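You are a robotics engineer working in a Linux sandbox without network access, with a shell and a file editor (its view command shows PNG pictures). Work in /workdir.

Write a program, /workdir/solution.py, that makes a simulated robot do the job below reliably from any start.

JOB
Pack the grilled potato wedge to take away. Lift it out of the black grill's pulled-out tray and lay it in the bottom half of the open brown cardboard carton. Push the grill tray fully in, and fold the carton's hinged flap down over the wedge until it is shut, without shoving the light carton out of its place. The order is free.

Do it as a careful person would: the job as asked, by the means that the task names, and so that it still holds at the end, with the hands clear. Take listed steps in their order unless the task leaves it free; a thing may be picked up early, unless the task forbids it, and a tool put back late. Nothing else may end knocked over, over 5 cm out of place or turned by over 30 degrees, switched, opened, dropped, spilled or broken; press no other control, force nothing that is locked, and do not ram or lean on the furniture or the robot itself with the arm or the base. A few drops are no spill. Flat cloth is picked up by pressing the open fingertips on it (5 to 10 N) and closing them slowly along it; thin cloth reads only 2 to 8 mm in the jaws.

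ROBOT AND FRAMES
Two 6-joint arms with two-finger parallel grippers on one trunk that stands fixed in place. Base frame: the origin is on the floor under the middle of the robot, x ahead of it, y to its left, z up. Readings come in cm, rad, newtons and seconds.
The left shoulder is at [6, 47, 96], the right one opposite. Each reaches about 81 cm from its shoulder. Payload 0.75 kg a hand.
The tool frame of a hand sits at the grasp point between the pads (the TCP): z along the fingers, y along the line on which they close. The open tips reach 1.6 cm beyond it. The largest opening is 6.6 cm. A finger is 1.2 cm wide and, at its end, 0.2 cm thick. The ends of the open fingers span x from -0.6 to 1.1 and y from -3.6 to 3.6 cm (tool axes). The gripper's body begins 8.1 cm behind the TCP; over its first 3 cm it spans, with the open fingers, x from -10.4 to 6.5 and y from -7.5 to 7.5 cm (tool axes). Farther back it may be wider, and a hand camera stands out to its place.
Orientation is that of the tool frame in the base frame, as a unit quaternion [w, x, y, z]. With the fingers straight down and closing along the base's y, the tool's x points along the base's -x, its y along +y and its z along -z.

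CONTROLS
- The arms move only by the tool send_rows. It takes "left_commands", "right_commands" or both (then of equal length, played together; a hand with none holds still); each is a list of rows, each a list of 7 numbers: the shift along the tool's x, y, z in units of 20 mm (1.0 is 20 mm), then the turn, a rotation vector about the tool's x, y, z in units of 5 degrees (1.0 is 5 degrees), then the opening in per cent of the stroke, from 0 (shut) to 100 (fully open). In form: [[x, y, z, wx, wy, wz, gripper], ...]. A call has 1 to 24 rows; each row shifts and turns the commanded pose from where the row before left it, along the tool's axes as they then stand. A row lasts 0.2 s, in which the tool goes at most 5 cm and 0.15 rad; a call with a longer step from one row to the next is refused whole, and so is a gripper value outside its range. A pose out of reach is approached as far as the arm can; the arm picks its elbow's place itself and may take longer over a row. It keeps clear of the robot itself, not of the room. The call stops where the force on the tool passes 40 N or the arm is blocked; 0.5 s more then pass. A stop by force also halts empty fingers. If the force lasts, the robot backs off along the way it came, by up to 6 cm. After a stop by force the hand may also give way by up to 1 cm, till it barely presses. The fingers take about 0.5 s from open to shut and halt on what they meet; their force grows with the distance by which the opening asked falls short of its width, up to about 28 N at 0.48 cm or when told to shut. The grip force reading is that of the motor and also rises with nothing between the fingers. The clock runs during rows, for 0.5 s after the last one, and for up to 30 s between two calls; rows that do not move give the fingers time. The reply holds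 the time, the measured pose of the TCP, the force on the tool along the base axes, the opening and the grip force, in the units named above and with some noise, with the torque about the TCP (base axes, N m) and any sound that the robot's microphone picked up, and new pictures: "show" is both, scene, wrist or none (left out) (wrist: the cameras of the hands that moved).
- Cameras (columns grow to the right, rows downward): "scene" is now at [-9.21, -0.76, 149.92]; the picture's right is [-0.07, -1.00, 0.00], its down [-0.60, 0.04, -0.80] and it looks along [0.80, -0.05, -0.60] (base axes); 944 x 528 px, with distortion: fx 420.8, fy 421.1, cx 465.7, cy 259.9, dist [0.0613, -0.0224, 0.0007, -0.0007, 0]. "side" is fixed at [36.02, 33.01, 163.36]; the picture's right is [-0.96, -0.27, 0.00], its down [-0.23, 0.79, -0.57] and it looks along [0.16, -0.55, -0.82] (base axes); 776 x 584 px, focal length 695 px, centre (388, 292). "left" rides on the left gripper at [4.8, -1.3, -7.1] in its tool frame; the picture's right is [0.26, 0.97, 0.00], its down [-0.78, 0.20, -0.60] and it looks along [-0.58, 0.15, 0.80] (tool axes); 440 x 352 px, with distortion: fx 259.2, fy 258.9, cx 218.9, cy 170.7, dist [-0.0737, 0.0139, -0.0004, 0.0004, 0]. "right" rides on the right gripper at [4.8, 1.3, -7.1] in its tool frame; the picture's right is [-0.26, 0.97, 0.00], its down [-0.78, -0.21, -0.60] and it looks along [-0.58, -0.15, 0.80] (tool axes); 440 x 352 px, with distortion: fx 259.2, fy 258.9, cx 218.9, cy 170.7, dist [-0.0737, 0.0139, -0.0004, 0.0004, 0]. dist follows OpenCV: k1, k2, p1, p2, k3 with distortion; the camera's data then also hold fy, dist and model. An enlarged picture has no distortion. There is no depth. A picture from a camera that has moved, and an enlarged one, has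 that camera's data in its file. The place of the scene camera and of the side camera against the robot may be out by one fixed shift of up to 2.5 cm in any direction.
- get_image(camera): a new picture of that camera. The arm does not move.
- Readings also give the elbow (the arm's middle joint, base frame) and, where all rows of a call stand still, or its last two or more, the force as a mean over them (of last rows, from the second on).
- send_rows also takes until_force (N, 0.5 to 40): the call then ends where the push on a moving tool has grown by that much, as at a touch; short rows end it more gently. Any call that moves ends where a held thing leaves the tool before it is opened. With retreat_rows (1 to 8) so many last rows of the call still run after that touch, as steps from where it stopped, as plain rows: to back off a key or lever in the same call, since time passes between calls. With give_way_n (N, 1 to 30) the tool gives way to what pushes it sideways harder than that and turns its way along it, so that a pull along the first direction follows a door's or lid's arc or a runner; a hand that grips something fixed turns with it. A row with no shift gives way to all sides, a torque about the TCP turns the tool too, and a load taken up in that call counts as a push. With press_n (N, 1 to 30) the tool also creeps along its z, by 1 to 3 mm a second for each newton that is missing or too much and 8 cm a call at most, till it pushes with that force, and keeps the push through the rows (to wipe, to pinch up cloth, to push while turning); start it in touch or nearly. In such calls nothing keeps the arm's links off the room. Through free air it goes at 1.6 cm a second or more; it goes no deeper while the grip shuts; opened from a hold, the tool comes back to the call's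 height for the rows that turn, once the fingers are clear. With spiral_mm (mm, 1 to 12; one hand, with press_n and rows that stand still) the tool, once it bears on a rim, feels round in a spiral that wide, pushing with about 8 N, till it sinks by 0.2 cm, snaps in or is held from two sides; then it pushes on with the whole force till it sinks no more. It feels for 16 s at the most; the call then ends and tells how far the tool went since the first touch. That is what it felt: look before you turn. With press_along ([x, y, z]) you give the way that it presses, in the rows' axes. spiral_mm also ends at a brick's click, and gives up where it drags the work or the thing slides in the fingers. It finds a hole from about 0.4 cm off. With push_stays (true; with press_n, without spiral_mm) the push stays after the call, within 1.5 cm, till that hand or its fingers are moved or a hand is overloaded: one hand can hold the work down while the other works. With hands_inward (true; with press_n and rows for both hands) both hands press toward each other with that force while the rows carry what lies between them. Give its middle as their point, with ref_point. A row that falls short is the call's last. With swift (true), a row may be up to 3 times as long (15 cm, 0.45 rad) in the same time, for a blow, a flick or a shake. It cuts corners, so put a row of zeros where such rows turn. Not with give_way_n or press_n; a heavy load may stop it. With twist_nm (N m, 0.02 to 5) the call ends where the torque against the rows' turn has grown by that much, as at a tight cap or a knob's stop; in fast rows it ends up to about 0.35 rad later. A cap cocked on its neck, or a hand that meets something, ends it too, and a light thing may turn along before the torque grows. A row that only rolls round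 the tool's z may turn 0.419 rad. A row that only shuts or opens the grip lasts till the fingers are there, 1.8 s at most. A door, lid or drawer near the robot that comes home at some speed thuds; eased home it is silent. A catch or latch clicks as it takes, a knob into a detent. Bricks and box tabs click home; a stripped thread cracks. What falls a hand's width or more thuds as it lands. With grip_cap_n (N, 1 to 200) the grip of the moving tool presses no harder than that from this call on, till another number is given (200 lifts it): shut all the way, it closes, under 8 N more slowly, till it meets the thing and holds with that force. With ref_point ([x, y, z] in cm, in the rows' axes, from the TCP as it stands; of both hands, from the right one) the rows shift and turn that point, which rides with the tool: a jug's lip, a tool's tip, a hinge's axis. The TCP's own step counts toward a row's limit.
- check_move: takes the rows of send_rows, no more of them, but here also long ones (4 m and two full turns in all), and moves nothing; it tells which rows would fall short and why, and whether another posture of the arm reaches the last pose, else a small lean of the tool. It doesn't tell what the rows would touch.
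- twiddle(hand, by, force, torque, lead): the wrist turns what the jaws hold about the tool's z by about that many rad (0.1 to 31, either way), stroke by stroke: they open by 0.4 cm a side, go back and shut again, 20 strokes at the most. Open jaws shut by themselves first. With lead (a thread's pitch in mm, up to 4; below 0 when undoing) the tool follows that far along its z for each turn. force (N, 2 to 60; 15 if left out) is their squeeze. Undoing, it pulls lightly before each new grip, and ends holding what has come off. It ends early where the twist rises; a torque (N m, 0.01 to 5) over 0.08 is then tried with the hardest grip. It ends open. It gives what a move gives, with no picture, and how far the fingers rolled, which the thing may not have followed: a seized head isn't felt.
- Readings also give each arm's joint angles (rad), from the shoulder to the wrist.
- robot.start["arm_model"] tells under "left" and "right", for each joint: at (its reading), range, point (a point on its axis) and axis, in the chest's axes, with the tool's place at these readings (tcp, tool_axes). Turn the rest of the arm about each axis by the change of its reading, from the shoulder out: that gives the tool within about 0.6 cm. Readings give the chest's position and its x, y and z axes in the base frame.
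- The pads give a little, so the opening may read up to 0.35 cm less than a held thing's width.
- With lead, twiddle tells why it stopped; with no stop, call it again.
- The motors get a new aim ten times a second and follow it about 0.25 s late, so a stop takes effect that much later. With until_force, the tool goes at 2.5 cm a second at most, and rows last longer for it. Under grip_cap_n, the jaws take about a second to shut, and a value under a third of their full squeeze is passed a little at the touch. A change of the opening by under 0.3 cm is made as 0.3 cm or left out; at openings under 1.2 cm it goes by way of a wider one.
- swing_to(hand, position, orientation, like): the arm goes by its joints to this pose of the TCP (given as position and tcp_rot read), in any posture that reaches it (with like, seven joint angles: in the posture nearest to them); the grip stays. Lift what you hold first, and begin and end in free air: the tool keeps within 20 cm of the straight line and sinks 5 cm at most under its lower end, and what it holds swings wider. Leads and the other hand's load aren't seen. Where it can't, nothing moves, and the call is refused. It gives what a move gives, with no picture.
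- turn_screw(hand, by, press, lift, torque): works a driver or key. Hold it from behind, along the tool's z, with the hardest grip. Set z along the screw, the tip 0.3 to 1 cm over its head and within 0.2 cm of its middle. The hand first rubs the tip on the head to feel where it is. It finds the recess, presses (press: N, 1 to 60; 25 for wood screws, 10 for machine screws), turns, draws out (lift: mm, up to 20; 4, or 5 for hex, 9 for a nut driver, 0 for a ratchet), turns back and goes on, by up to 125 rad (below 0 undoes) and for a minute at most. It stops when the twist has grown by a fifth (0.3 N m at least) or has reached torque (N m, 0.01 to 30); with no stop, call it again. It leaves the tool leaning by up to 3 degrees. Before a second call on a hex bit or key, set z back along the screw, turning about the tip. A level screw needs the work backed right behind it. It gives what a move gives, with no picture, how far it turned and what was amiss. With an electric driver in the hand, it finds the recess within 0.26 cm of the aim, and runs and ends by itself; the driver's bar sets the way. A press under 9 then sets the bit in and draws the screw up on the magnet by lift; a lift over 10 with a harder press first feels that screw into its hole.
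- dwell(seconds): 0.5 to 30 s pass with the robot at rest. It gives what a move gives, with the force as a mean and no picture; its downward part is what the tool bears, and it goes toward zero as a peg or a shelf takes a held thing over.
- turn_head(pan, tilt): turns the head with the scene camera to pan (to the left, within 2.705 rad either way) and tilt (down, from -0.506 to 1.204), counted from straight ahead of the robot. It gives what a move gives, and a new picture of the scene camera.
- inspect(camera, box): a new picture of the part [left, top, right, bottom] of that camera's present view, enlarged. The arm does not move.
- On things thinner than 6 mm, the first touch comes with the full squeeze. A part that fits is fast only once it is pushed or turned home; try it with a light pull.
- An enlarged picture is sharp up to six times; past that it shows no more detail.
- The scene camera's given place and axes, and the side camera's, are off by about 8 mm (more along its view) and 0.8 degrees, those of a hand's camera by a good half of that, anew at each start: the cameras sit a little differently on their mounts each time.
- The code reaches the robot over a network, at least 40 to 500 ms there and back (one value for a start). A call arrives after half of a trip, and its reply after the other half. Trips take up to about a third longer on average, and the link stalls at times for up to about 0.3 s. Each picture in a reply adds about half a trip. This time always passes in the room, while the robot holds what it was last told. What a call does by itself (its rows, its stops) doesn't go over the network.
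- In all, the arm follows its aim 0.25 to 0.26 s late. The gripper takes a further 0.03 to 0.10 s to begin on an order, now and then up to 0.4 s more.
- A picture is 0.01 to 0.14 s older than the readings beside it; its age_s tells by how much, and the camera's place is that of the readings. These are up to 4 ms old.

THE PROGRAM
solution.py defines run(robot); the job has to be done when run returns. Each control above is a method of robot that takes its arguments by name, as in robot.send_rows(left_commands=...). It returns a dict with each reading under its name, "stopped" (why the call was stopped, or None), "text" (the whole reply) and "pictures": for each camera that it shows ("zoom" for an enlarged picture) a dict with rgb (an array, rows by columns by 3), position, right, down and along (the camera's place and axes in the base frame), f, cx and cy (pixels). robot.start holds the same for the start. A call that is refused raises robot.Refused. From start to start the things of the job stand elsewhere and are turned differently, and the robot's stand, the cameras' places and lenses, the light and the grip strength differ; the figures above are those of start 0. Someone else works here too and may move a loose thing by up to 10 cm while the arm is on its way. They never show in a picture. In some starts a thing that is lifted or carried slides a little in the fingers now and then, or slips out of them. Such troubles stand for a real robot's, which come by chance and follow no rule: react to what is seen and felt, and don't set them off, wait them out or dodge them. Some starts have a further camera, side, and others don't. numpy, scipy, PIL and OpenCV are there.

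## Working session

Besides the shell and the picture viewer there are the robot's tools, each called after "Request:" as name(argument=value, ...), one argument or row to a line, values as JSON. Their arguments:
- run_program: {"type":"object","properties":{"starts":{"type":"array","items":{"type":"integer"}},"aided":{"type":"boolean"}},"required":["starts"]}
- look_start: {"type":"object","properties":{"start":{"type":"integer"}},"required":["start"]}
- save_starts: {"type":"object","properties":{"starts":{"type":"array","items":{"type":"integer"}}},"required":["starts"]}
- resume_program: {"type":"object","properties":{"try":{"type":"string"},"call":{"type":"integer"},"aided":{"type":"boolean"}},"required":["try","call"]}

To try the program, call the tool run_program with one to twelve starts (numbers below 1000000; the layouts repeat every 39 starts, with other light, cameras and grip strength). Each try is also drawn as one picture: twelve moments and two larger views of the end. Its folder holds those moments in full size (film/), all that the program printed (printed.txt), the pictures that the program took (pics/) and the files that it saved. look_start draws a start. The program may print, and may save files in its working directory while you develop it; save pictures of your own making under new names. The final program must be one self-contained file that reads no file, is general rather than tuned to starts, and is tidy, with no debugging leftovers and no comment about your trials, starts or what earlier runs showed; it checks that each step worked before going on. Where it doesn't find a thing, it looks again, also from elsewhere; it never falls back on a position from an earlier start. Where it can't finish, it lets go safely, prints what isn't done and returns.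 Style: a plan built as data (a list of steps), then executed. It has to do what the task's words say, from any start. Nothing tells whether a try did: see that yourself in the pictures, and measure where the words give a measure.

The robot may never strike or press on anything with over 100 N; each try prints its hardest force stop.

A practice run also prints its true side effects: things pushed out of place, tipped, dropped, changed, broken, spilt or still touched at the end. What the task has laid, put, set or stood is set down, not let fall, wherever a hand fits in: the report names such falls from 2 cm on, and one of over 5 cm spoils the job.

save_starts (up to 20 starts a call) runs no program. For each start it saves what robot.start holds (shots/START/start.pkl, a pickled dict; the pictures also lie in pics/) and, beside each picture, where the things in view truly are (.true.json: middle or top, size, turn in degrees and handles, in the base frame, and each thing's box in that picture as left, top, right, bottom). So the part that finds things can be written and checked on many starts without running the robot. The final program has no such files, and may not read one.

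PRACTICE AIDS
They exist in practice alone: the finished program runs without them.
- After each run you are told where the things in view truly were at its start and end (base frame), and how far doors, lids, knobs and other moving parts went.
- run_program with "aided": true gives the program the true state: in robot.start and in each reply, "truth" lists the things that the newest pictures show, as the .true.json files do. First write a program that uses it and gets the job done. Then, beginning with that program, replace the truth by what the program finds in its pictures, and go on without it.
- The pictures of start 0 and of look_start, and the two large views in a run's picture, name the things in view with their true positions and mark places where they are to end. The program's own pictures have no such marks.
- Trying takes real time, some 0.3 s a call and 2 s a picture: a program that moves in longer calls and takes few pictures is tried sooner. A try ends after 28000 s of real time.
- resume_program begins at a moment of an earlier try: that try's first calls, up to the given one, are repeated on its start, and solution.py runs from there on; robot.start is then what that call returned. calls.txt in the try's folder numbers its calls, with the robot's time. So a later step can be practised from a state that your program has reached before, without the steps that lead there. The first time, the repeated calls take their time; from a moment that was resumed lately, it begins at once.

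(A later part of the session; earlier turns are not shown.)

```bash
cd /workdir; cat src/d_plan.py
```

```text
# --------------------------------------------------------------------------------- choosing poses

GRIP_FORCE, PINCH_OPENING, RELEASE_OPENING = 4.0, 2.7, 3.2
PITCHES = np.arange(-4, 6) * 0.15


@dataclass(frozen=True)
class Move:
    """A chosen hand pose with the way up from it; crowding is as Arm.crowding gives it."""
    pose: np.ndarray
    back: np.ndarray
    crowding: float
    cost: float

    def backed(self, arm, distance):
        limit = max(EASY_REACH + 1, length(arm.wrists(self.pose)))
        return arm.drawn_in(shifted(self.pose, self.back * distance), limit)


@dataclass(frozen=True)
class Hold:
    """The hand's lean against the level wedge, and how far from the wedge's middle it grips."""
    pitch: float
    roll: float
    shift: float = 0.0

    @property
    def load(self):
        """Points along the wedge, in the tool frame."""
        along = np.array([-np.cos(self.pitch), 0, np.sin(self.pitch)])
        up = np.array([-np.sin(self.pitch), 0, -np.cos(self.pitch)])
        return lower_corner(self.pitch) + 0.7 * up + (np.linspace(-2.8, 2.8, 5) - self.shift)[:, None] * along


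def lower_corner(pitch):
    """The part of the fingers' ends that is lowest at this pitch, in the tool frame."""
    return TIP + 0.6 * np.clip(np.asarray(pitch) / 0.15, -1, 1)[..., None] * X


def resting(poses, height, opening, load=()):
    """The poses, raised or lowered till the lowest part of the fingers or their load is at this height."""
    up = frames(poses)[..., 2, :]
    lowest = up @ TIP - 0.6 * np.abs(up[..., 0]) - (opening / 2 + 0.2) * np.abs(up[..., 1])
    if len(load):
        lowest = np.minimum(lowest, (up @ load.T).min(-1) - Wedge.HALF_HEIGHT)
    return shifted(poses, (height - lowest - poses[..., 2])[..., None] * Z)


def cheapest(arm, poses, backs, costs, opening, boxes, load=(), keep=200):
    """Adds strain and crowding, at each pose and on the way up from it, to the costs; returns the best and its index."""
    costs, crowd = costs + arm.strain(poses), np.full(len(poses), np.inf)
    total = crowd.copy()
    live = np.flatnonzero(np.isfinite(costs))
    if len(live):
        crowd[live] = arm.crowding(poses[live], opening, boxes, load)
        live = live[np.argsort(costs[live] + 12 * crowd[live] ** 2)[:keep]]
        limit = np.maximum(EASY_REACH + 1, length(arm.wrists(poses[live])))
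        for distance in (3, 6, 9, 13):
            raised = arm.drawn_in(shifted(poses[live], backs[live] * distance), limit)
            crowd[live] = np.maximum(crowd[live], arm.crowding(raised, opening, boxes, load))
            costs[live] += np.minimum(arm.strain(raised), 10) / 4
        total[live] = costs[live] + 12 * crowd[live] ** 2
    best = total.argmin()
    return Move(poses[best], backs[best], crowd[best], total[best]), best


def plan_laying(arm, carton, boxes, hold, changes, yaw_now=None):
    """The best pose for setting the wedge down on the carton's floor; changes are those of pitch to try."""
    yaw, change, rocking, spot = choices(np.radians(np.arange(0, 360, 15)), changes, (-0.2, 0, 0.2), range(9))
    aside = np.where(spot > 0, 1.3, 0)[:, None] * heading(carton.yaw + spot * np.pi / 4)
    poses = poses_at(carton.base + aside, yaw, hold.pitch + change, hold.roll + rocking, hold.load.mean(0))
    poses = arm.unwound(resting(poses, carton.base[2] + Carton.THICKNESS, 2 * Wedge.HALF_WIDTH, hold.load))
    costs = 6 * np.abs(change) + 4 * np.abs(rocking) + 0.4 * (spot > 0)
    costs += 0 if yaw_now is None else 0.4 * np.abs(poses[:, 3] - yaw_now)
    return cheapest(arm, poses, np.tile(Z, (len(poses), 1)), costs, RELEASE_OPENING, boxes, hold.load, keep=80)[0]


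def best_pinch(arm, wedge, boxes, costs, side, skew, pitch, roll, shift, aside):
    """The cheapest of many ways to stand the open fingers round the wedge, and its hold."""
    yaw = wedge.yaw + np.pi * (side < 0)
    spot = wedge.foot + shift[:, None] * heading(yaw) + aside[:, None] * heading(yaw + np.pi / 2)
    poses = poses_at(spot, yaw + skew, pitch, -side * roll, lower_corner(pitch))
    poses = arm.unwound(resting(poses, wedge.foot[2], PINCH_OPENING))
    backs = heading(yaw + skew) * -np.sin(pitch)[:, None] + np.cos(pitch)[:, None] * Z
    move, best = cheapest(arm, poses, backs, costs + 0.2 * np.abs(arm.angles(poses)[:, 5]), PINCH_OPENING, boxes)
    return move, Hold(pitch[best], -side[best] * roll[best], shift[best])


def plan_grasp(arm, wedge, boxes, roll, later):
    """A pinch that will carry the wedge; later gives the further cost of each side and pitch.

    One side of the wedge slopes, so the hand rolls to bring the finger on the skin side lower.
    """
    ways = choices((1, -1), (-0.4, -0.2, 0, 0.2, 0.4), PITCHES, [roll], (-1.3, -0.7, 0, 0.7, 1.3), [0])
    side, skew, pitch, _, shift, _ = ways
    costs = 6 * np.abs(skew) + 2.5 * pitch ** 2 + 1.5 * shift ** 2 + [later.get(key, 0) for key in zip(side, pitch)]
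    return best_pinch(arm, wedge, boxes, costs, *ways)


def plan_catch(arm, wedge, boxes):
    """A pinch that is good enough to slide the wedge along on what it lies on."""
    ways = choices((1, -1), np.arange(-2, 3) * 0.4, np.arange(-3, 5) * 0.22, (-0.35, -0.15, 0, 0.18, 0.35),
                   np.arange(-3, 4) * 0.75, (-0.45, 0, 0.45))
    _, skew, pitch, roll, shift, aside = ways
    costs = 3 * skew ** 2 + pitch ** 2 + 3 * np.abs(roll - 0.18) + 0.4 * shift ** 2 + 2 * np.abs(aside)
    return best_pinch(arm, wedge, boxes, costs, *ways)


def plan_slide(arm, wedge, hold, grill, boxes):
    """The level shift of the hand that takes a caught wedge to where the fingers have most room."""
    distance, angle = choices((3, 5, 7, 9), np.arange(16) * np.pi / 8)
    shifts = distance[:, None] * heading(angle)
    on_the_way = np.max([arm.crowding(shifted(arm.pose, share * shifts), arm.width, boxes, hold.load)
                         for share in (0.25, 0.5, 0.75, 1)], axis=0)
    count, there = np.ones(len(shifts)), []
    for side in (1, -1):
        poses = poses_at(wedge.foot + shifts, (wedge.yaw + np.pi * (side < 0)) * count, 0.1 * count,
                         -side * 0.2 * count, TIP)
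        there.append(arm.crowding(arm.drawn_in(arm.unwound(poses)), PINCH_OPENING + 2, boxes, wider=2))
    costs = (12 * on_the_way ** 2 + 3 * np.min(there, axis=0) + 0.1 * distance
             + np.minimum(arm.strain(shifted(arm.pose, shifts)), 20)
             + np.maximum(-Grill.TABLE_EDGE - grill.local(wedge.foot + shifts)[:, 0], 0))
    return shifts[costs.argmin()]


def eased(corners, step):
    """A path past the corners, with rounded turns, that starts and ends slowly."""
    path = np.concatenate([corners[:1] * 2] + [between(a, b, step, 0.12) for a, b in zip(corners, corners[1:])]
                          + [corners[-1:] * 2])
    return (path[:-2] + path[1:-1] + path[2:])[1:] / 3


def plan_carry(arm, end, load, carton, grill, boxes):
    """A level path to over the end pose, as low as will clear the rims, so that a slip does no harm."""
    start, table = arm.pose, carton.base[2]
    boxes = boxes + carton.bottom_boxes(margin=1.1) + carton.flap_boxes()
    limit = max(EASY_REACH + 1, length(arm.wrists(np.array([start, end]))).max())
    detours = [[]] + [[np.r_[carton.base + radius * heading(angle), start[3:] + share * (end - start)[3:]]]
                      for radius, angle, share in choices((12, 17), np.arange(12) * np.pi / 6, (0.2, 0.6, 1)).T]
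    best = (np.inf, None)
    for height in (4.7, 7, 11, 15, 19, 23):
        for detour in detours:
            path = np.r_[[start], eased([start, *detour, end], 2.6)]
            path = arm.drawn_in(resting(path, table + height, 2 * Wedge.HALF_WIDTH, load), limit)
            over_edge = (grill.local(path[:, :3])[:, 0] < -Grill.TABLE_EDGE).sum()
            cost = 0.35 * height + 0.12 * len(path) + over_edge + 2 * np.isinf(arm.strain(path)).sum()
            if cost < best[0]:
                ends = np.r_[between(start, path[0], 2), between(path[-1], end, 2)]
                cost += 20 * max(arm.crowding(path, arm.width, boxes, load).max(),
                                 arm.crowding(ends, arm.width, boxes, load).max() - 0.3) ** 2
                best = min(best, (cost, path), key=lambda route: route[0])
    return best[1]


def plan_push(arm, grill, boxes):
    """Poses of the shut fingers just before the tray's front and just short of where it is in."""
    options = []
    for left, first, last in choices((0, -6, 6), (-0.15, 0, 0.15, 0.3), (0.3, 0.45, 0.6)).T:
        tips = np.array([grill.at(-Grill.TRAY_LIP - back, left, 1.3) for back in (max(grill.out, 0) + 3.4, 3)])
        start, end = arm.unwound(poses_at(tips, np.full(2, grill.yaw), np.array([first, last]), np.zeros(2), TIP))
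        path = np.r_[between(shifted(start, 8 * Z), start, 2), between(start, shifted(end, 2.5 * grill.axes[:, 0]), 2)]
        cost = 12 * arm.crowding(path, 0, boxes).max() ** 2 + arm.strain(path).max()
        options.append((cost + 0.05 * abs(left) + last - first, len(options), start, end))
    cost, _, start, end = min(options)
    if cost > 15:
        raise Setback("there is no room for the hand before the tray")
    return start, end


def on_flap(arm, carton, turns, aside, gap=0.0):
    """Poses that lay the shut fingers against the flap's top; turns are the last three numbers of each pose."""
    axes, top = carton.flap_axes, carton.flap_boxes()[0]
    outward = np.interp(carton.flap, (1.0, 1.9), (10.6, 10.0))
    poses = np.c_[carton.hinge + (aside[:, None] * Y + [outward, 0, Carton.FLAP_DEPTH]) @ axes.T, turns]
    tools = np.swapaxes(frames(poses), 1, 2)
    poses[:, :3] -= TIP @ tools
    fingers = np.r_[FINGER, FINGER * [1, -1, 1, 1]]
    for _ in range(4):
        depth = (fingers[:, 3] - top.distance(poses[:, None, :3] + fingers[:, :3] @ tools)).max(1)
        poses = shifted(poses, np.maximum(depth, 0)[:, None] * axes[:, 2])
    return arm.unwound(shifted(poses, gap * axes[:, 2]))


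def plan_folding(arm, carton, boxes, final):
    """The cost of this arm's best stroke that folds the flap to the final angle, and its poses from behind the flap."""
    spin, toward, along, aside = choices(np.arange(12) * np.pi / 6, np.arange(-3, 4) * 0.2, np.arange(-5, 6) * 0.25,
                                         (-3.3, 0, 3.3))
    lean = toward[:, None] * heading(carton.yaw) + along[:, None] * heading(carton.yaw + np.pi / 2)
    turns = np.c_[carton.yaw + spin, lean[:, :2]]
    glancing = np.maximum(carton.flap - 1.4 - toward - 0.4 * np.abs(along), 0)
    costs = 20 * glancing ** 2 + toward ** 2 + 1.5 * along ** 2 + 0.2 * np.abs(aside)
    stages = ([(carton.flap, 2.5, 0)] + [(flap, 0, 0) for flap in np.linspace(final, carton.flap, 6)]
              + [(carton.flap, 2.5, 4), (carton.flap, 2.5, 8)])
    crowd, strain = np.zeros((2, len(costs)))
    for count, (flap, gap, lift) in enumerate(stages):
        live = np.argsort(costs + strain + 12 * crowd ** 2)[:400 if count else None]
        costs[np.setdiff1d(np.arange(len(costs)), live)] = np.inf
        stage = replace(carton, flap=flap)
        poses = on_flap(arm, stage, turns[live], aside[live], gap)
        poses = arm.drawn_in(shifted(poses, lift * Z), FULL_REACH - 1) if lift else poses
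        strain[live] = np.maximum(strain[live], arm.strain(poses) + 0.1 * np.abs(arm.angles(poses)[:, 5]))
        flap_boxes = [replace(box, margin=1.5, touch=0 if lift else 2) for box in stage.flap_boxes()]
        crowd[live] = np.maximum(crowd[live], arm.crowding(poses, 0, boxes + stage.bottom_boxes() + flap_boxes))
    costs += strain + 12 * crowd ** 2
    best = [costs.argmin()]
    flaps = np.linspace(carton.flap, final, int(abs(carton.flap - final) / 0.06) + 2)
    arc = [(carton.flap, gap) for gap in (2.5, 1.8, 1.2, 0.6)] + [(flap, 0) for flap in flaps]
    return costs.min(), np.concatenate([on_flap(arm, replace(carton, flap=flap), turns[best], aside[best], gap)
                                        for flap, gap in arc])


def plan_view(arm, target, boxes, distance):
    """A pose from which the hand's camera sees the target clear of the fingers."""
    swing, pitch = choices(np.linspace(-1, 1, 9), np.linspace(-0.3, 0.6, 7))
    sight = np.array([4.8, -1.3 * arm.sign, -7.1]) + distance * np.array([-0.36, 0.12 * arm.sign, 0.925])
    poses = arm.unwound(poses_at(target, bearing(target - arm.shoulder) + swing, pitch, 0 * pitch, sight))
    costs = (np.abs(swing) + 2 * np.abs(pitch) + 3 * arm.strain(poses)
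             + 30 * arm.crowding(poses, STROKE, boxes, wider=2.5) ** 2)
    if np.isinf(costs.min()):
        raise Setback(f"the {arm.side} hand cannot get a view of the place")
    return poses[costs.argmin()]
```

```bash
cd /workdir; cat src/e_job.py src/f_run.py
```

```text
# ------------------------------------------------------------------------- what the robot knows

WORKTOP_AIM = np.array([42.0, -12.0, 80.0])
HEAD_SWEEP = ((0, 0), (0.35, -0.1), (-0.35, -0.1), (0, -0.3))
BENCH_FRONT, BENCH_TOP = 17.5, -12.7


class Job:
    """The robot, and the things as they were last seen."""

    def __init__(self, robot):
        self.robot = robot
        self.arms = [Arm(robot, "right"), Arm(robot, "left")]
        self.scene = Picture(robot.start["pictures"]["scene"])
        self.carton = self.grill = self.table = self.wedge = None
        self.carrier, self.hold = self.arms[0], Hold(0.0, 0.0)
        self.pinches = self.slides = 0
        self.set_down = self.tray_home = self.flap_home = False

    @property
    def top(self):
        """A height for the TCP that clears everything on the worktop."""
        return self.table + 27

    def fixtures(self):
        bench = self.arms[0].shoulder * [0, 0, 1] + self.arms[0].offset * [1, 1, 0]
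        return [Box.spanning(self.table * Z, np.eye(3), (0, -100, -10), (100, 100, 0), 1.5, touch=1.0),
                Box.spanning(bench, np.eye(3), (-40, -62, BENCH_TOP - 5), (BENCH_FRONT, 62, BENCH_TOP), 2.0),
                *self.grill.body_boxes()]

    def obstacles(self):
        return self.fixtures() + self.grill.tray_boxes() + self.carton.boxes()

    def travel(self, arm, pose):
        """Takes one arm to a pose, with the other out of its way."""
        for other in self.arms:
            if other is not arm:
                self.park(other)
        arm.travel(pose, self.obstacles(), self.top, self.hold.load if arm.holding else ())

    def park(self, arm):
        if arm.parked:
            return
        if self.grill is None:
            arm.follow(between(arm.pose, arm.rest_pose, 3))
        else:
            arm.travel(arm.rest_pose, self.obstacles(), self.top, self.hold.load if arm.holding else ())

    def back_off(self, arm, distance=8):
        """Takes a hand up and away from what it was working at, by the way with most room."""
        ways = [Z + share * away for share in (0, 0.5, 1.5) for away in (-arm.frame[:, 2], -self.grill.axes[:, 0])]
        ends = [arm.drawn_in(shifted(arm.pose, way * distance / length(way)), FULL_REACH - 1) for way in ways]
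        paths = [between(arm.pose, end, 1.5) for end in ends]
        arm.follow(min(paths, key=lambda path: (arm.crowding(path, arm.width, self.obstacles()) ** 2).sum()))

    def seen(self, data):
        picture = Picture(data)
        for arm in self.arms:
            picture.hide(arm.shadows(1.5 if arm.aligned else 4))
        return picture

    def aim_head(self, pan, tilt):
        sight = WORKTOP_AIM - self.scene.origin
        reply = self.robot.turn_head(pan=float(bearing(sight) + pan),
                                     tilt=float(min(np.arctan2(-sight[2], length(sight[:2])) + tilt, 1.2)))
        self.scene = self.seen(reply["pictures"]["scene"])

    def look(self, centre, half_width):
        """An enlarged picture of the scene camera round a point."""
        size = np.array(self.scene.hidden.shape[::-1])
        half = size * min(half_width * self.scene.scale(centre) / size[0], 0.5)
        middle = np.clip(self.scene.project(centre), half, size - half)
        box = [int(edge) for edge in (*(middle - half), *(middle + half))]
        return self.seen(self.robot.inspect(camera="scene", box=box)["pictures"]["zoom"])

    def carton_stays(self):
        """Looks whether the carton still stands as last seen, and keeps what it sees if so."""
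        picture = self.look(self.carton.middle, 30)
        fit = fit_carton(picture, self.carton, np.zeros(8), [1, 1, 0.1, 0.1, 0.2] + [1e-4] * 3, picture.origin)
        stays = fit.overlap > 0.8 and fit.carton.differs(self.carton) < 1.2
        if stays and fit.good:
            self.carton = fit.carton
        return stays

    def find_carton(self):
        """Finds the carton anew, wherever it stands and however far it is open."""
        flaps = np.radians([0, 25, 55, 85, 110, 140])
        for sweep in HEAD_SWEEP:
            self.aim_head(*sweep)
            table = WORKTOP_AIM[2] if self.table is None else self.table
            for pixels in tan_patches(self.scene, self.scene.tan > TAN)[:3]:
                middle = self.scene.cast(pixels.mean(0), table + 5)
                if len(pixels) < 50 * self.scene.scale(middle) ** 2 or length(middle - WORKTOP_AIM) > 55:
                    continue
                fit = search_carton(self.look(middle, 30), middle - 5 * Z, flaps, 3 if self.table is None else 0.1)
                if fit.good:
                    self.carton = fit.carton
                    self.table = fit.carton.base[2] if self.table is None else self.table
                    return
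            for arm in self.arms:
                self.park(arm)
        raise Setback("the carton is not to be seen")

    def update_carton(self):
        """Returns whether the carton has moved, having found it again if so."""
        moved = not self.carton_stays()
        if moved:
            self.find_carton()
        return moved

    def find_grill(self):
        for sweep in HEAD_SWEEP:
            self.aim_head(*sweep)
            rough, _ = locate_grill(self.scene, self.table)
            picture = self.look(rough.at(0, 0, 4), 42)
            grill, quality = locate_grill(picture, self.table, rough)
            out, clearness = tray_travel(picture, grill)
            if quality > 0.45 and clearness > 0.08:
                self.grill = replace(grill, out=out)
                return
        raise Setback("the grill and its tray are not to be seen")

    def wedge_in(self, picture):
        """The loose wedge in a picture, in the tray or on the worktop, else None."""
        size = int(1.2 * picture.scale(self.carton.middle).clip(1, 40)) | 1
        carton = cv2.dilate(np.uint8(picture.cover(self.carton.hulls())), np.ones((size, size), np.uint8)) > 0
        found = []
        for pixels in tan_patches(picture, (picture.tan > 0.21) & ~carton):
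            tan, yellow = (np.median(image[pixels[:, 1], pixels[:, 0]]) for image in (picture.tan, picture.yellow))
            floor = self.table + Grill.TRAY_FLOOR
            in_tray = self.grill.in_tray(picture.cast(pixels.mean(0), floor + Wedge.HALF_HEIGHT))
            wedge = measure_wedge(picture, pixels, floor if in_tray else self.table)
            if wedge and 0.25 < tan < 0.5 and (in_tray or yellow > 32 and self.grill.local(wedge.foot)[0] < 3):
                found.append((in_tray, yellow, len(found), wedge))
        return max(found)[-1] if found else None

    def find_wedge(self):
        """Looks from where the cameras are, then with a hand's camera from above."""
        wedge = None if self.carrier.parked else self.wedge_in(self.carrier.look())
        if wedge:
            return wedge
        places = [self.grill.at(-9, left, Grill.TRAY_FLOOR) for left in (0, 22, -10, 45)]
        for place in places[:2]:
            wedge = self.wedge_in(self.look(place, 36))
            if wedge:
                return wedge
        for place in places:
            arm = min(self.arms, key=lambda arm: length(arm.shoulder - place))
            arm.grip(STROKE)
            self.travel(arm, plan_view(arm, place, self.obstacles(), 32))
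            wedge = self.wedge_in(arm.look()) or self.wedge_in(self.look(place, 36))
            if wedge:
                return wedge
        raise Setback("the wedge is not to be seen")

    def align(self, arm):
        """Learns where the hand truly is and how it is turned, from its view of the carton."""
        for distance in (33, 38, 29, 35):
            if arm.aligned:
                return
            arm.grip(STROKE)
            self.travel(arm, plan_view(arm, self.carton.middle, self.obstacles(), distance))
            if self.update_carton():
                continue
            fit = sight_carton(arm.look(), self.carton, arm.place, 1.5 if self.arms[0].aligned else 2.5)
            error = self.carton.base - fit.carton.base
            if fit.good and length(arm.offset + error) < 6.5 and length(fit.twist) < 0.25:
                arm.offset, arm.twist, arm.aligned = arm.offset + error, turn(fit.twist) @ arm.twist, True
                for other in self.arms:
                    other.offset = other.offset if other.aligned else arm.offset
        if not arm.aligned:
            raise Setback(f"the {arm.side} hand's camera does not show the carton where the scene camera does")


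# --------------------------------------------------------------------------------------- the steps

PINCH_ROLLS = (0.21, 0.26, 0.18, 0.23, 0.3, 0.14)


def clear_view(job):
    """Opens and parks both hands, and lets each camera find its place from the fingers."""
    for arm in job.arms:
        arm.grip(STROKE)
        job.park(arm)
        offset, quality = finger_offset(arm.view(), arm.width / 2)
        if quality > 0.5:
            arm.mount = arm.mount + offset


def hands_clear(job):
    return all(arm.parked for arm in job.arms)


def survey(job):
    job.find_carton()
    job.find_grill()
    job.align(job.arms[0])


def surveyed(job):
    return job.arms[0].aligned


def approach(job, arm, pinch):
    """Comes down over the wedge, looking on the way; returns the pinch as the last look corrects it."""
    for distance in (11, 5.5, 2.8):
        if distance > 10:
            arm.grip(STROKE)
            job.travel(arm, pinch.backed(arm, distance))
        else:
            arm.glide(pinch.backed(arm, distance))
        seen = job.wedge_in(arm.look())
        if seen is None:
            raise Setback("the wedge is no longer where it was seen")
        along = heading(seen.yaw)
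        slack = max(Wedge.LENGTH - seen.seen - 0.3, 0) / 2
        error = seen.foot - job.wedge.foot
        error -= along * np.clip(error @ along, -slack, slack)
        swing = wrap(seen.yaw - job.wedge.yaw)
        if length(error) > 2 or abs(swing if distance > 10 else wrap(2 * swing) / 2) > 0.3:
            job.wedge = seen
            raise Setback("the wedge lies otherwise than it first seemed")
        job.wedge = replace(job.wedge, foot=job.wedge.foot + error)
        pinch = replace(pinch, pose=shifted(pinch.pose, error))
        if arm.opening != PINCH_OPENING:
            arm.grip(PINCH_OPENING)
    return pinch


def take_hold(job, arm, pinch, hold):
    """Stands the fingertips round the wedge on what it lies on, and closes them gently."""
    job.align(arm)
    job.carrier, job.hold = arm, hold
    above = shifted(approach(job, arm, pinch).pose, Z)
    arm.glide(above)
    depth = arm.feel(above, -Z, 0.2, 2.6)
    if depth is None or depth < 0.1:
        raise Setback("the fingertips did not come to rest beside the wedge")
    arm.grip(0, GRIP_FORCE)
    if not arm.holding:
        raise Setback("the fingers closed without the wedge")


def best_arm(job, plan):
    """The right arm with its plan, unless that is poor and the left arm's is clearly better."""
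    right, left = job.arms
    first = plan(right)
    second = plan(left) if first[0].cost > 6 else first
    return (left, *second) if second[0].cost < first[0].cost - 3 else (right, *first)


def make_room(job):
    """Slides a wedge that lies too near a wall or the grill to where it can be gripped well."""
    job.update_carton()
    job.wedge = job.find_wedge()
    if not has_room(job):
        job.slides += 1
        arm, catch, hold = best_arm(job, lambda arm: plan_catch(arm, job.wedge, job.obstacles()))
        if catch.crowding > 1.3:
            raise Setback("there is no room for the fingers round the wedge")
        take_hold(job, arm, catch, hold)
        end = shifted(arm.pose, plan_slide(arm, job.wedge, hold, job.grill, job.obstacles()) + 0.1 * Z)
        arm.follow(between(arm.pose, end, 0.6), learn=False)
        arm.grip(PINCH_OPENING)
        job.back_off(arm)
        job.wedge = job.find_wedge()


def has_room(job):
    """Whether a good pinch is within reach; after each slide, less will do."""
    grasp = best_arm(job, lambda arm: plan_grasp(arm, job.wedge, job.obstacles(), PINCH_ROLLS[0], {}))[1]
    return grasp.crowding < 1 and grasp.cost < 2.5 + 3 * job.slides


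def pick_up_wedge(job):
    boxes, roll = job.obstacles(), PINCH_ROLLS[job.pinches % len(PINCH_ROLLS)]

    def plan(arm):
        later = {(side, pitch): min(plan_laying(arm, job.carton, boxes, Hold(pitch, -side * roll), (-0.2, 0, 0.2)).cost, 30)
                 for side in (1, -1) for pitch in PITCHES}
        return plan_grasp(arm, job.wedge, boxes, roll, later)

    arm, grasp, hold = best_arm(job, plan)
    if grasp.crowding > 1:
        raise Setback("there is no room for the fingers round the wedge")
    take_hold(job, arm, grasp, hold)
    job.pinches += 1
    rise = np.array([0.1, 0.2, 0.35, 0.55, 0.8, 1.1, 1.4, 1.7, 1.95, 2.1])[:, None] * grasp.back / grasp.back[2]
    arm.follow(shifted(arm.pose, rise))


def wedge_held(job):
    job.carrier.rest(1)
    return job.carrier.holding


def lay_wedge(job):
    arm = job.carrier
    job.update_carton()
    laying = plan_laying(arm, job.carton, job.obstacles(), job.hold, np.arange(-4, 5) * 0.1, arm.pose[3])
    if laying.crowding > 1:
        raise Setback("there is no room for the hand in the carton")
    path = plan_carry(arm, laying.pose, job.hold.load, job.carton, job.grill, job.fixtures() + job.grill.tray_boxes())
    arm.follow(eased([arm.pose, path[0]], 1.5))
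    arm.follow(path[1:])
    if not job.carton_stays():
        raise Setback("the carton is no longer where it was seen")
    above = shifted(laying.pose, 1.2 * Z)
    arm.follow(eased([arm.pose, above], 1.5))
    arm.settle(above, 0.5)
    arm.feel(above, -Z, 0.3, 2.4)
    arm.grip(RELEASE_OPENING)
    arm.glide(shifted(arm.pose, 2 * Z))
    arm.glide(laying.backed(arm, 9))


def wedge_in_carton(job):
    job.carrier.look()
    job.park(job.carrier)
    job.look(job.carton.middle, 20)
    return True


def push_tray(job):
    arm, grill = job.arms[0], job.grill
    start, end = plan_push(arm, grill, job.fixtures() + job.carton.boxes())
    arm.grip(0, 10)
    job.travel(arm, shifted(start, 6 * Z))
    arm.glide(start)
    arm.follow(between(start, end, 0.8), learn=False)
    depth = arm.feel(end, grill.axes[:, 0], 1.0, 6)
    job.tray_home = depth is not None and depth > 1
    job.grill = replace(grill, out=0.0)
    arm.glide(shifted(end, 2 * Z))
    job.park(arm)


def tray_in(job):
    job.find_grill()
    return job.tray_home and job.grill.out < 1.5


def fold_flap(job):
    """Folds the flap in one stroke, or in two where one will not do, and presses it home."""
    job.update_carton()
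    boxes = job.fixtures() + job.grill.tray_boxes()
    finals = (0.0, 1.1) if job.carton.flap > 1.4 else (0.0,)
    options = [(plan_folding(arm, job.carton, boxes, final)[0] + 2 * final + (not arm.aligned), arm.sign, final, arm)
               for arm in job.arms for final in finals]
    cost, _, final, arm = min(options)
    if cost > 25:
        raise Setback("neither hand can get behind the flap")
    job.align(arm)
    _, stroke = plan_folding(arm, job.carton, boxes, final)
    arm.grip(0, 10)
    job.travel(arm, stroke[0])
    if not job.carton_stays():
        raise Setback("the carton is no longer where it was seen")
    swing = stroke[1:] if final else stroke[1:-2]
    for part in np.array_split(swing, len(swing) // 12 + 1):
        arm.follow(part)
    job.carton = replace(job.carton, flap=final)
    if final:
        job.back_off(arm, 4)
        return fold_flap(job)
    depth = arm.feel(stroke[-1], -Z, -1.0, 3)
    job.flap_home = depth is not None and depth > -1.0
    arm.glide(shifted(arm.pose, 3 * Z))
    job.park(arm)


def flap_shut(job):
    job.update_carton()
    return job.flap_home and job.carton.flap < 0.12


def withdraw(job):
    for arm in job.arms:
        job.park(arm)


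# ---------------------------------------------------------------------------------------- the plan

@dataclass(frozen=True)
class Step:
    """Act does the step and check tells whether it worked."""
    name: str
    act: Callable
    check: Callable
    tries: int
    back_to: Callable = None


PLAN = [
    Step("clear the view", clear_view, hands_clear, 3),
    Step("find the carton and the grill", survey, surveyed, 3),
    Step("find the wedge and make room round it", make_room, has_room, 14),
    Step("lift the wedge out", pick_up_wedge, wedge_held, 12, back_to=make_room),
    Step("lay the wedge in the carton", lay_wedge, wedge_in_carton, 7, back_to=make_room),
    Step("push the tray in", push_tray, tray_in, 3),
    Step("fold the flap shut", fold_flap, flap_shut, 4),
    Step("take the hands clear", withdraw, hands_clear, 2),
]


def recover(job):
    """Frees any empty hand that is still down among the things."""
    for arm in job.arms:
        if job.grill is not None and not arm.holding and arm.tip[2] < job.table + 9:
            job.back_off(arm)


def run(robot):
    job, index, failures = Job(robot), 0, [0] * len(PLAN)
    while index < len(PLAN):
        step = PLAN[index]
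        try:
            step.act(job)
            if not step.check(job):
                raise Setback("its check failed")
            index += 1
        except (Setback, robot.Refused) as trouble:
            print(f"{step.name}: {trouble}")
            failures[index] += 1
            recover(job)
            if failures[index] >= step.tries:
                print("Not done: " + "; ".join(step.name for step in PLAN[index:]))
                return
            if step.back_to and not job.carrier.holding:
                index = [step.act for step in PLAN].index(step.back_to)
    print("Done: the wedge is in the carton, the tray is in and the flap is shut.")
```

```bash
cd /workdir; cat dev/x1.py; ls runs | tail -8; ls runs/020_start12 runs/020_start12/pics; grep -v '^  #' runs/020_start12/log.txt | cut -c1-260
```

```text
import sys;sys.path.insert(0,'/workdir/dev')
from spy import *
def run(robot):
    def wrap(f):
        def g(job):
            log('==',f.__name__);r=f(job)
            log('   ',f.__name__,r,'carton',short(job.carton),'grill',short(job.grill));return r
        return g
    W={}
    for k,s in enumerate(prog.PLAN):
        W[s.act]=wrap(s.act)
        prog.PLAN[k]=dataclasses.replace(s,act=W[s.act],check=wrap(s.check),back_to=W.get(s.back_to))
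    prog.print=lambda *a:(log('PRINT',*a),print(*[str(x)[:110].replace('the ','') for x in a]))
    try:prog.run(Spy(robot))
    except Exception:log(traceback.format_exc());print('failed',traceback.format_exc()[-400:])
019_start13
019_start3
019_start5
020_start0
020_start1
020_start12
020_start6
020_start9
runs/020_start12:
calls.txt
film
film.png
log.txt
pics
printed.txt
solution.py

runs/020_start12/pics:
000_left.json
000_left.png
000_right.json
000_right.png
000_scene.json
000_scene.png
000_side.json
000_side.png
003_right.json
003_right.png
007_left.json
007_left.png
008_scene.json
008_scene.png
009_zoom.json
009_zoom.png
010_scene.json
010_scene.png
011_zoom.json
011_zoom.png
017_zoom.json
017_zoom.png
018_right.json
018_right.png
019_zoom.json
019_zoom.png
020_right.json
020_right.png
022_zoom.json
022_zoom.png
027_right.json
027_right.png
034_right.json
034_right.png
036_right.json
036_right.png
049_zoom.json
049_zoom.png
051_right.json
051_right.png
055_right.json
055_right.png
061_right.json
061_right.png
065_right.json
065_right.png
079_zoom.json
079_zoom.png
080_right.json
080_right.png
084_right.json
084_right.png
085_zoom.json
085_zoom.png
086_right.json
086_right.png
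091_right.json
091_right.png
097_right.json
097_right.png
100_right.json
100_right.png
114_zoom.json
114_zoom.png
118_zoom.json
118_zoom.png
132_right.json
132_right.png
138_zoom.json
138_zoom.png
167_scene.json
167_scene.png
168_zoom.json
168_zoom.png
169_zoom.json
169_zoom.png
177_zoom.json
177_zoom.png
198_zoom.json
198_zoom.png
== clear_view
> finger_offset ([-0.64 -0.08  0.26], 0.92) [0.1s]
> finger_offset ([-0.08  0.14  0.02], 0.94) [0.1s]
    clear_view None carton None grill None
== hands_clear
    hands_clear True carton None grill None
== survey
> search_carton CartonFit(Carton([28.5   1.85 78.56], 3.04, 1.93), [ 0. -0.  0.], 0.84, 0.91) [1.8s]
> locate_grill (Grill([ 43.24 -37.82  78.56], 0.10, 0.00), 0.60) [0.4s]
> locate_grill (Grill([ 43.3  -37.86  78.56], 0.10, 0.00), 0.70) [0.1s]
> tray_travel (17.30, 0.23) [0.0s]
> plan_view [ 26.94  -6.46 104.99   1.04   0.08   0.13] [0.0s]
> carton_stays True [0.2s]
> sight_carton CartonFit(Carton([30.25  4.39 79.98], 3.03, 1.93), [-0.01  0.02 -0.01], 0.68, 0.93) [0.3s]
    survey None carton Carton([28.48  1.83 78.57], 3.03, 1.93) grill Grill([ 43.3  -37.86  78.56], 0.10, 17.30)
== surveyed
    surveyed True carton Carton([28.48  1.83 78.57], 3.03, 1.93) grill Grill([ 43.3  -37.86  78.56], 0.10, 17.30)
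== make_room
> carton_stays True [0.2s]
> wedge_in None [0.0s]
> wedge_in Wedge([ 38.7  -32.79  80.56], 1.03, 6.65) [0.0s]
> plan_grasp (Move([ 38.32 -32.78  82.46  -2.11   0.33   0.15], [-0.15 -0.25  0.96], 0.09, 1.40), Hold(-0.30, 0.21, 0.00)) [0.1s]
    make_room None carton Carton([28.47  1.82 78.59], 3.04, 1.93) grill Grill([ 43.3  -37.86  78.56], 0.10, 17.30)
== has_room
> plan_grasp (Move([ 38.32 -32.78  82.46  -2.11   0.33   0.15], [-0.15 -0.25  0.96], 0.09, 1.40), Hold(-0.30, 0.21, 0.00)) [0.1s]
    has_room True carton Carton([28.47  1.82 78.59], 3.04, 1.93) grill Grill([ 43.3  -37.86  78.56], 0.10, 17.30)
== pick_up_wedge
> plan_grasp (Move([ 38.24 -32.88  82.64   1.03   0.33   0.15], [-0.15 -0.25  0.96], 0.03, 1.60), Hold(0.30, -0.21, -0.70)) [0.2s]
> wedge_in Wedge([ 38.41 -32.95  80.56], 1.00, 5.41) [0.0s]
> wedge_in Wedge([ 38.01 -33.13  80.56], 1.03, 6.24) [0.0s]
> wedge_in Wedge([ 37.88 -33.14  80.56], 1.05, 6.31) [0.0s]
> approach Move([ 37.46 -33.14  82.64   1.03   0.33   0.15], [-0.15 -0.25  0.96], 0.03, 1.60) [0.2s]
> feel 0.76 [0.0s]
PRINT lift the wedge out: the right arm was stopped: stopped in row 8 (right hand): the held thing left the tool; the commanded pose is now the measured one
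== make_room
> carton_stays True [0.2s]
> wedge_in Wedge([ 39.32 -32.5   80.56], 0.69, 4.27) [0.0s]
> plan_grasp (Move([ 38.86 -32.42  82.64   0.69   0.36   0.03], [-0.23 -0.19  0.96], 0.17, 1.43), Hold(0.30, -0.21, -0.70)) [0.1s]
    make_room None carton Carton([28.5   1.83 78.56], 3.04, 1.93) grill Grill([ 43.3  -37.86  78.56], 0.10, 17.30)
== has_room
> plan_grasp (Move([ 38.86 -32.42  82.64   0.69   0.36   0.03], [-0.23 -0.19  0.96], 0.17, 1.43), Hold(0.30, -0.21, -0.70)) [0.2s]
    has_room True carton Carton([28.5   1.83 78.56], 3.04, 1.93) grill Grill([ 43.3  -37.86  78.56], 0.10, 17.30)
== pick_up_wedge
> plan_grasp (Move([ 38.8  -32.35  82.69   0.69   0.4   -0.01], [-0.23 -0.19  0.96], 0.04, 1.15), Hold(0.30, -0.26, -0.70)) [0.2s]
> wedge_in Wedge([ 38.76 -32.62  80.56], 0.78, 5.15) [0.0s]
> wedge_in Wedge([ 38.17 -32.8   80.56], 0.83, 5.08) [0.0s]
> wedge_in Wedge([ 38.01 -32.85  80.56], 0.84, 6.43) [0.0s]
> approach Move([ 37.51 -32.69  82.69   0.69   0.4   -0.01], [-0.23 -0.19  0.96], 0.04, 1.15) [0.2s]
> feel 0.80 [0.0s]
PRINT lift the wedge out: the right arm was stopped: stopped in row 10 (right hand): the held thing left the tool; the commanded pose is now the measured one
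== make_room
> carton_stays True [0.3s]
> wedge_in Wedge([ 39.36 -33.93  80.56], -2.99, 3.47) [0.0s]
> plan_grasp (Move([ 39.11 -34.33  82.64   0.15   0.26   0.25], [-0.29 -0.05  0.96], 0.00, 1.14), Hold(0.30, 0.21, -0.70)) [0.2s]
    make_room None carton Carton([28.5   1.83 78.55], 3.04, 1.93) grill Grill([ 43.3  -37.86  78.56], 0.10, 17.30)
== has_room
> plan_grasp (Move([ 39.11 -34.33  82.64   0.15   0.26   0.25], [-0.29 -0.05  0.96], 0.00, 1.14), Hold(0.30, 0.21, -0.70)) [0.2s]
    has_room True carton Carton([28.5   1.83 78.55], 3.04, 1.93) grill Grill([ 43.3  -37.86  78.56], 0.10, 17.30)
== pick_up_wedge
> plan_grasp (Move([ 39.1  -34.28  82.6    0.15   0.27   0.22], [-0.29 -0.05  0.96], 0.00, 1.14), Hold(0.30, 0.18, -0.70)) [0.2s]
> wedge_in Wedge([ 37.83 -34.9   80.56], 0.36, 6.37) [0.0s]
! approach Setback('the wedge lies otherwise than it first seemed')
PRINT lift the wedge out: the wedge lies otherwise than it first seemed
== make_room
> carton_stays True [0.2s]
> wedge_in Wedge([ 37.81 -34.9   80.56], 0.37, 6.41) [0.0s]
> plan_grasp (Move([ 38.29 -34.34  82.57   0.37   0.22  -0.14], [-0.14 -0.05  0.99], 0.00, 0.14), Hold(0.15, -0.21, 0.00)) [0.2s]
    make_room None carton Carton([28.51  1.83 78.54], 3.04, 1.93) grill Grill([ 43.3  -37.86  78.56], 0.10, 17.30)
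== has_room
> plan_grasp (Move([ 38.29 -34.34  82.57   0.37   0.22  -0.14], [-0.14 -0.05  0.99], 0.00, 0.14), Hold(0.15, -0.21, 0.00)) [0.2s]
    has_room True carton Carton([28.51  1.83 78.54], 3.04, 1.93) grill Grill([ 43.3  -37.86  78.56], 0.10, 17.30)
== pick_up_wedge
> plan_grasp (Move([ 38.31 -34.39  82.53   0.37   0.2   -0.11], [-0.14 -0.05  0.99], 0.00, 0.13), Hold(0.15, -0.18, 0.00)) [0.2s]
> wedge_in Wedge([ 38.36 -34.4   80.56], 0.32, 5.11) [0.0s]
> wedge_in Wedge([ 37.85 -34.37  80.56], 0.35, 5.87) [0.0s]
> wedge_in Wedge([ 37.56 -34.34  80.56], 0.38, 6.13) [0.0s]
> approach Move([ 38.1  -33.81  82.53   0.37   0.2   -0.11], [-0.14 -0.05  0.99], 0.00, 0.13) [0.2s]
> feel 0.87 [0.0s]
    pick_up_wedge None carton Carton([28.51  1.83 78.54], 3.04, 1.93) grill Grill([ 43.3  -37.86  78.56], 0.10, 17.30)
== wedge_held
    wedge_held True carton Carton([28.51  1.83 78.54], 3.04, 1.93) grill Grill([ 43.3  -37.86  78.56], 0.10, 17.30)
== lay_wedge
> carton_stays True [0.3s]
> plan_carry 18 [ 38.1  -33.86  85.12   0.37   0.21  -0.11] [ 30.25 -14.48  85.12   0.44   0.21  -0.09] [28.84  2.41 85.12  0.79  0.23 -0.02] end [28.84  2.41 80.67  0.79  0.23 -0.02] offset [-1.78 -2.56 -1.4 ]
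> carton_stays True [0.2s]
> feel 0.83 [0.0s]
    lay_wedge None carton Carton([28.51  1.83 78.54], 3.04, 1.93) grill Grill([ 43.3  -37.86  78.56], 0.10, 17.30)
== wedge_in_carton
    wedge_in_carton True carton Carton([28.51  1.83 78.54], 3.04, 1.93) grill Grill([ 43.3  -37.86  78.56], 0.10, 17.30)
== push_tray
> plan_push ([ 20.2  -40.06  81.46   0.1    0.     0.  ], [ 37.34 -38.43  81.48   0.1    0.3    0.03]) [0.1s]
> feel 1.58 [0.0s]
    push_tray None carton Carton([28.51  1.83 78.54], 3.04, 1.93) grill Grill([ 43.3  -37.86  78.56], 0.10, 0.00)
== tray_in
> locate_grill (Grill([ 43.32 -38.    78.56], 0.10, 0.00), 0.63) [0.3s]
> locate_grill (Grill([ 43.32 -38.08  78.56], 0.10, 0.00), 0.77) [0.1s]
> tray_travel (-1.50, 0.29) [0.0s]
    tray_in True carton Carton([28.51  1.83 78.54], 3.04, 1.93) grill Grill([ 43.32 -38.08  78.56], 0.10, -1.50)
== fold_flap
> carton_stays True [0.3s]
> plan_folding right 0.0 4.81 [45.52 -4.06 89.87 -0.1  -0.32  0.79] [24.86 -1.93 86.85 -0.1  -0.32  0.79]
> plan_folding right 1.1 4.81 [45.52 -4.06 89.87 -0.1  -0.32  0.79] [34.05 -2.88 94.22 -0.1  -0.32  0.79]
> plan_folding left 0.0 13.17 [46.1  -2.32 89.72 -3.24 -0.05 -0.5 ] [23.91 -0.03 87.1  -3.24 -0.05 -0.5 ]
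> plan_folding left 1.1 13.17 [46.1  -2.32 89.72 -3.24 -0.05 -0.5 ] [33.29 -1.   94.77 -3.24 -0.05 -0.5 ]
> plan_folding right 0.0 4.81 [45.52 -4.06 89.87 -0.1  -0.32  0.79] [24.86 -1.93 86.85 -0.1  -0.32  0.79]
> carton_stays True [0.2s]
> feel 0.12 [0.0s]
    fold_flap None carton Carton([28.44  2.05 78.53], 3.04, 0.00) grill Grill([ 43.32 -38.08  78.56], 0.10, -1.50)
== flap_shut
> carton_stays True [0.2s]
    flap_shut True carton Carton([28.1   1.98 79.04], 3.04, 0.01) grill Grill([ 43.32 -38.08  78.56], 0.10, -1.50)
== withdraw
    withdraw None carton Carton([28.1   1.98 79.04], 3.04, 0.01) grill Grill([ 43.32 -38.08  78.56], 0.10, -1.50)
== hands_clear
    hands_clear True carton Carton([28.1   1.98 79.04], 3.04, 0.01) grill Grill([ 43.32 -38.08  78.56], 0.10, -1.50)
PRINT Done: the wedge is in the carton, the tray is in and the flap is shut.
```

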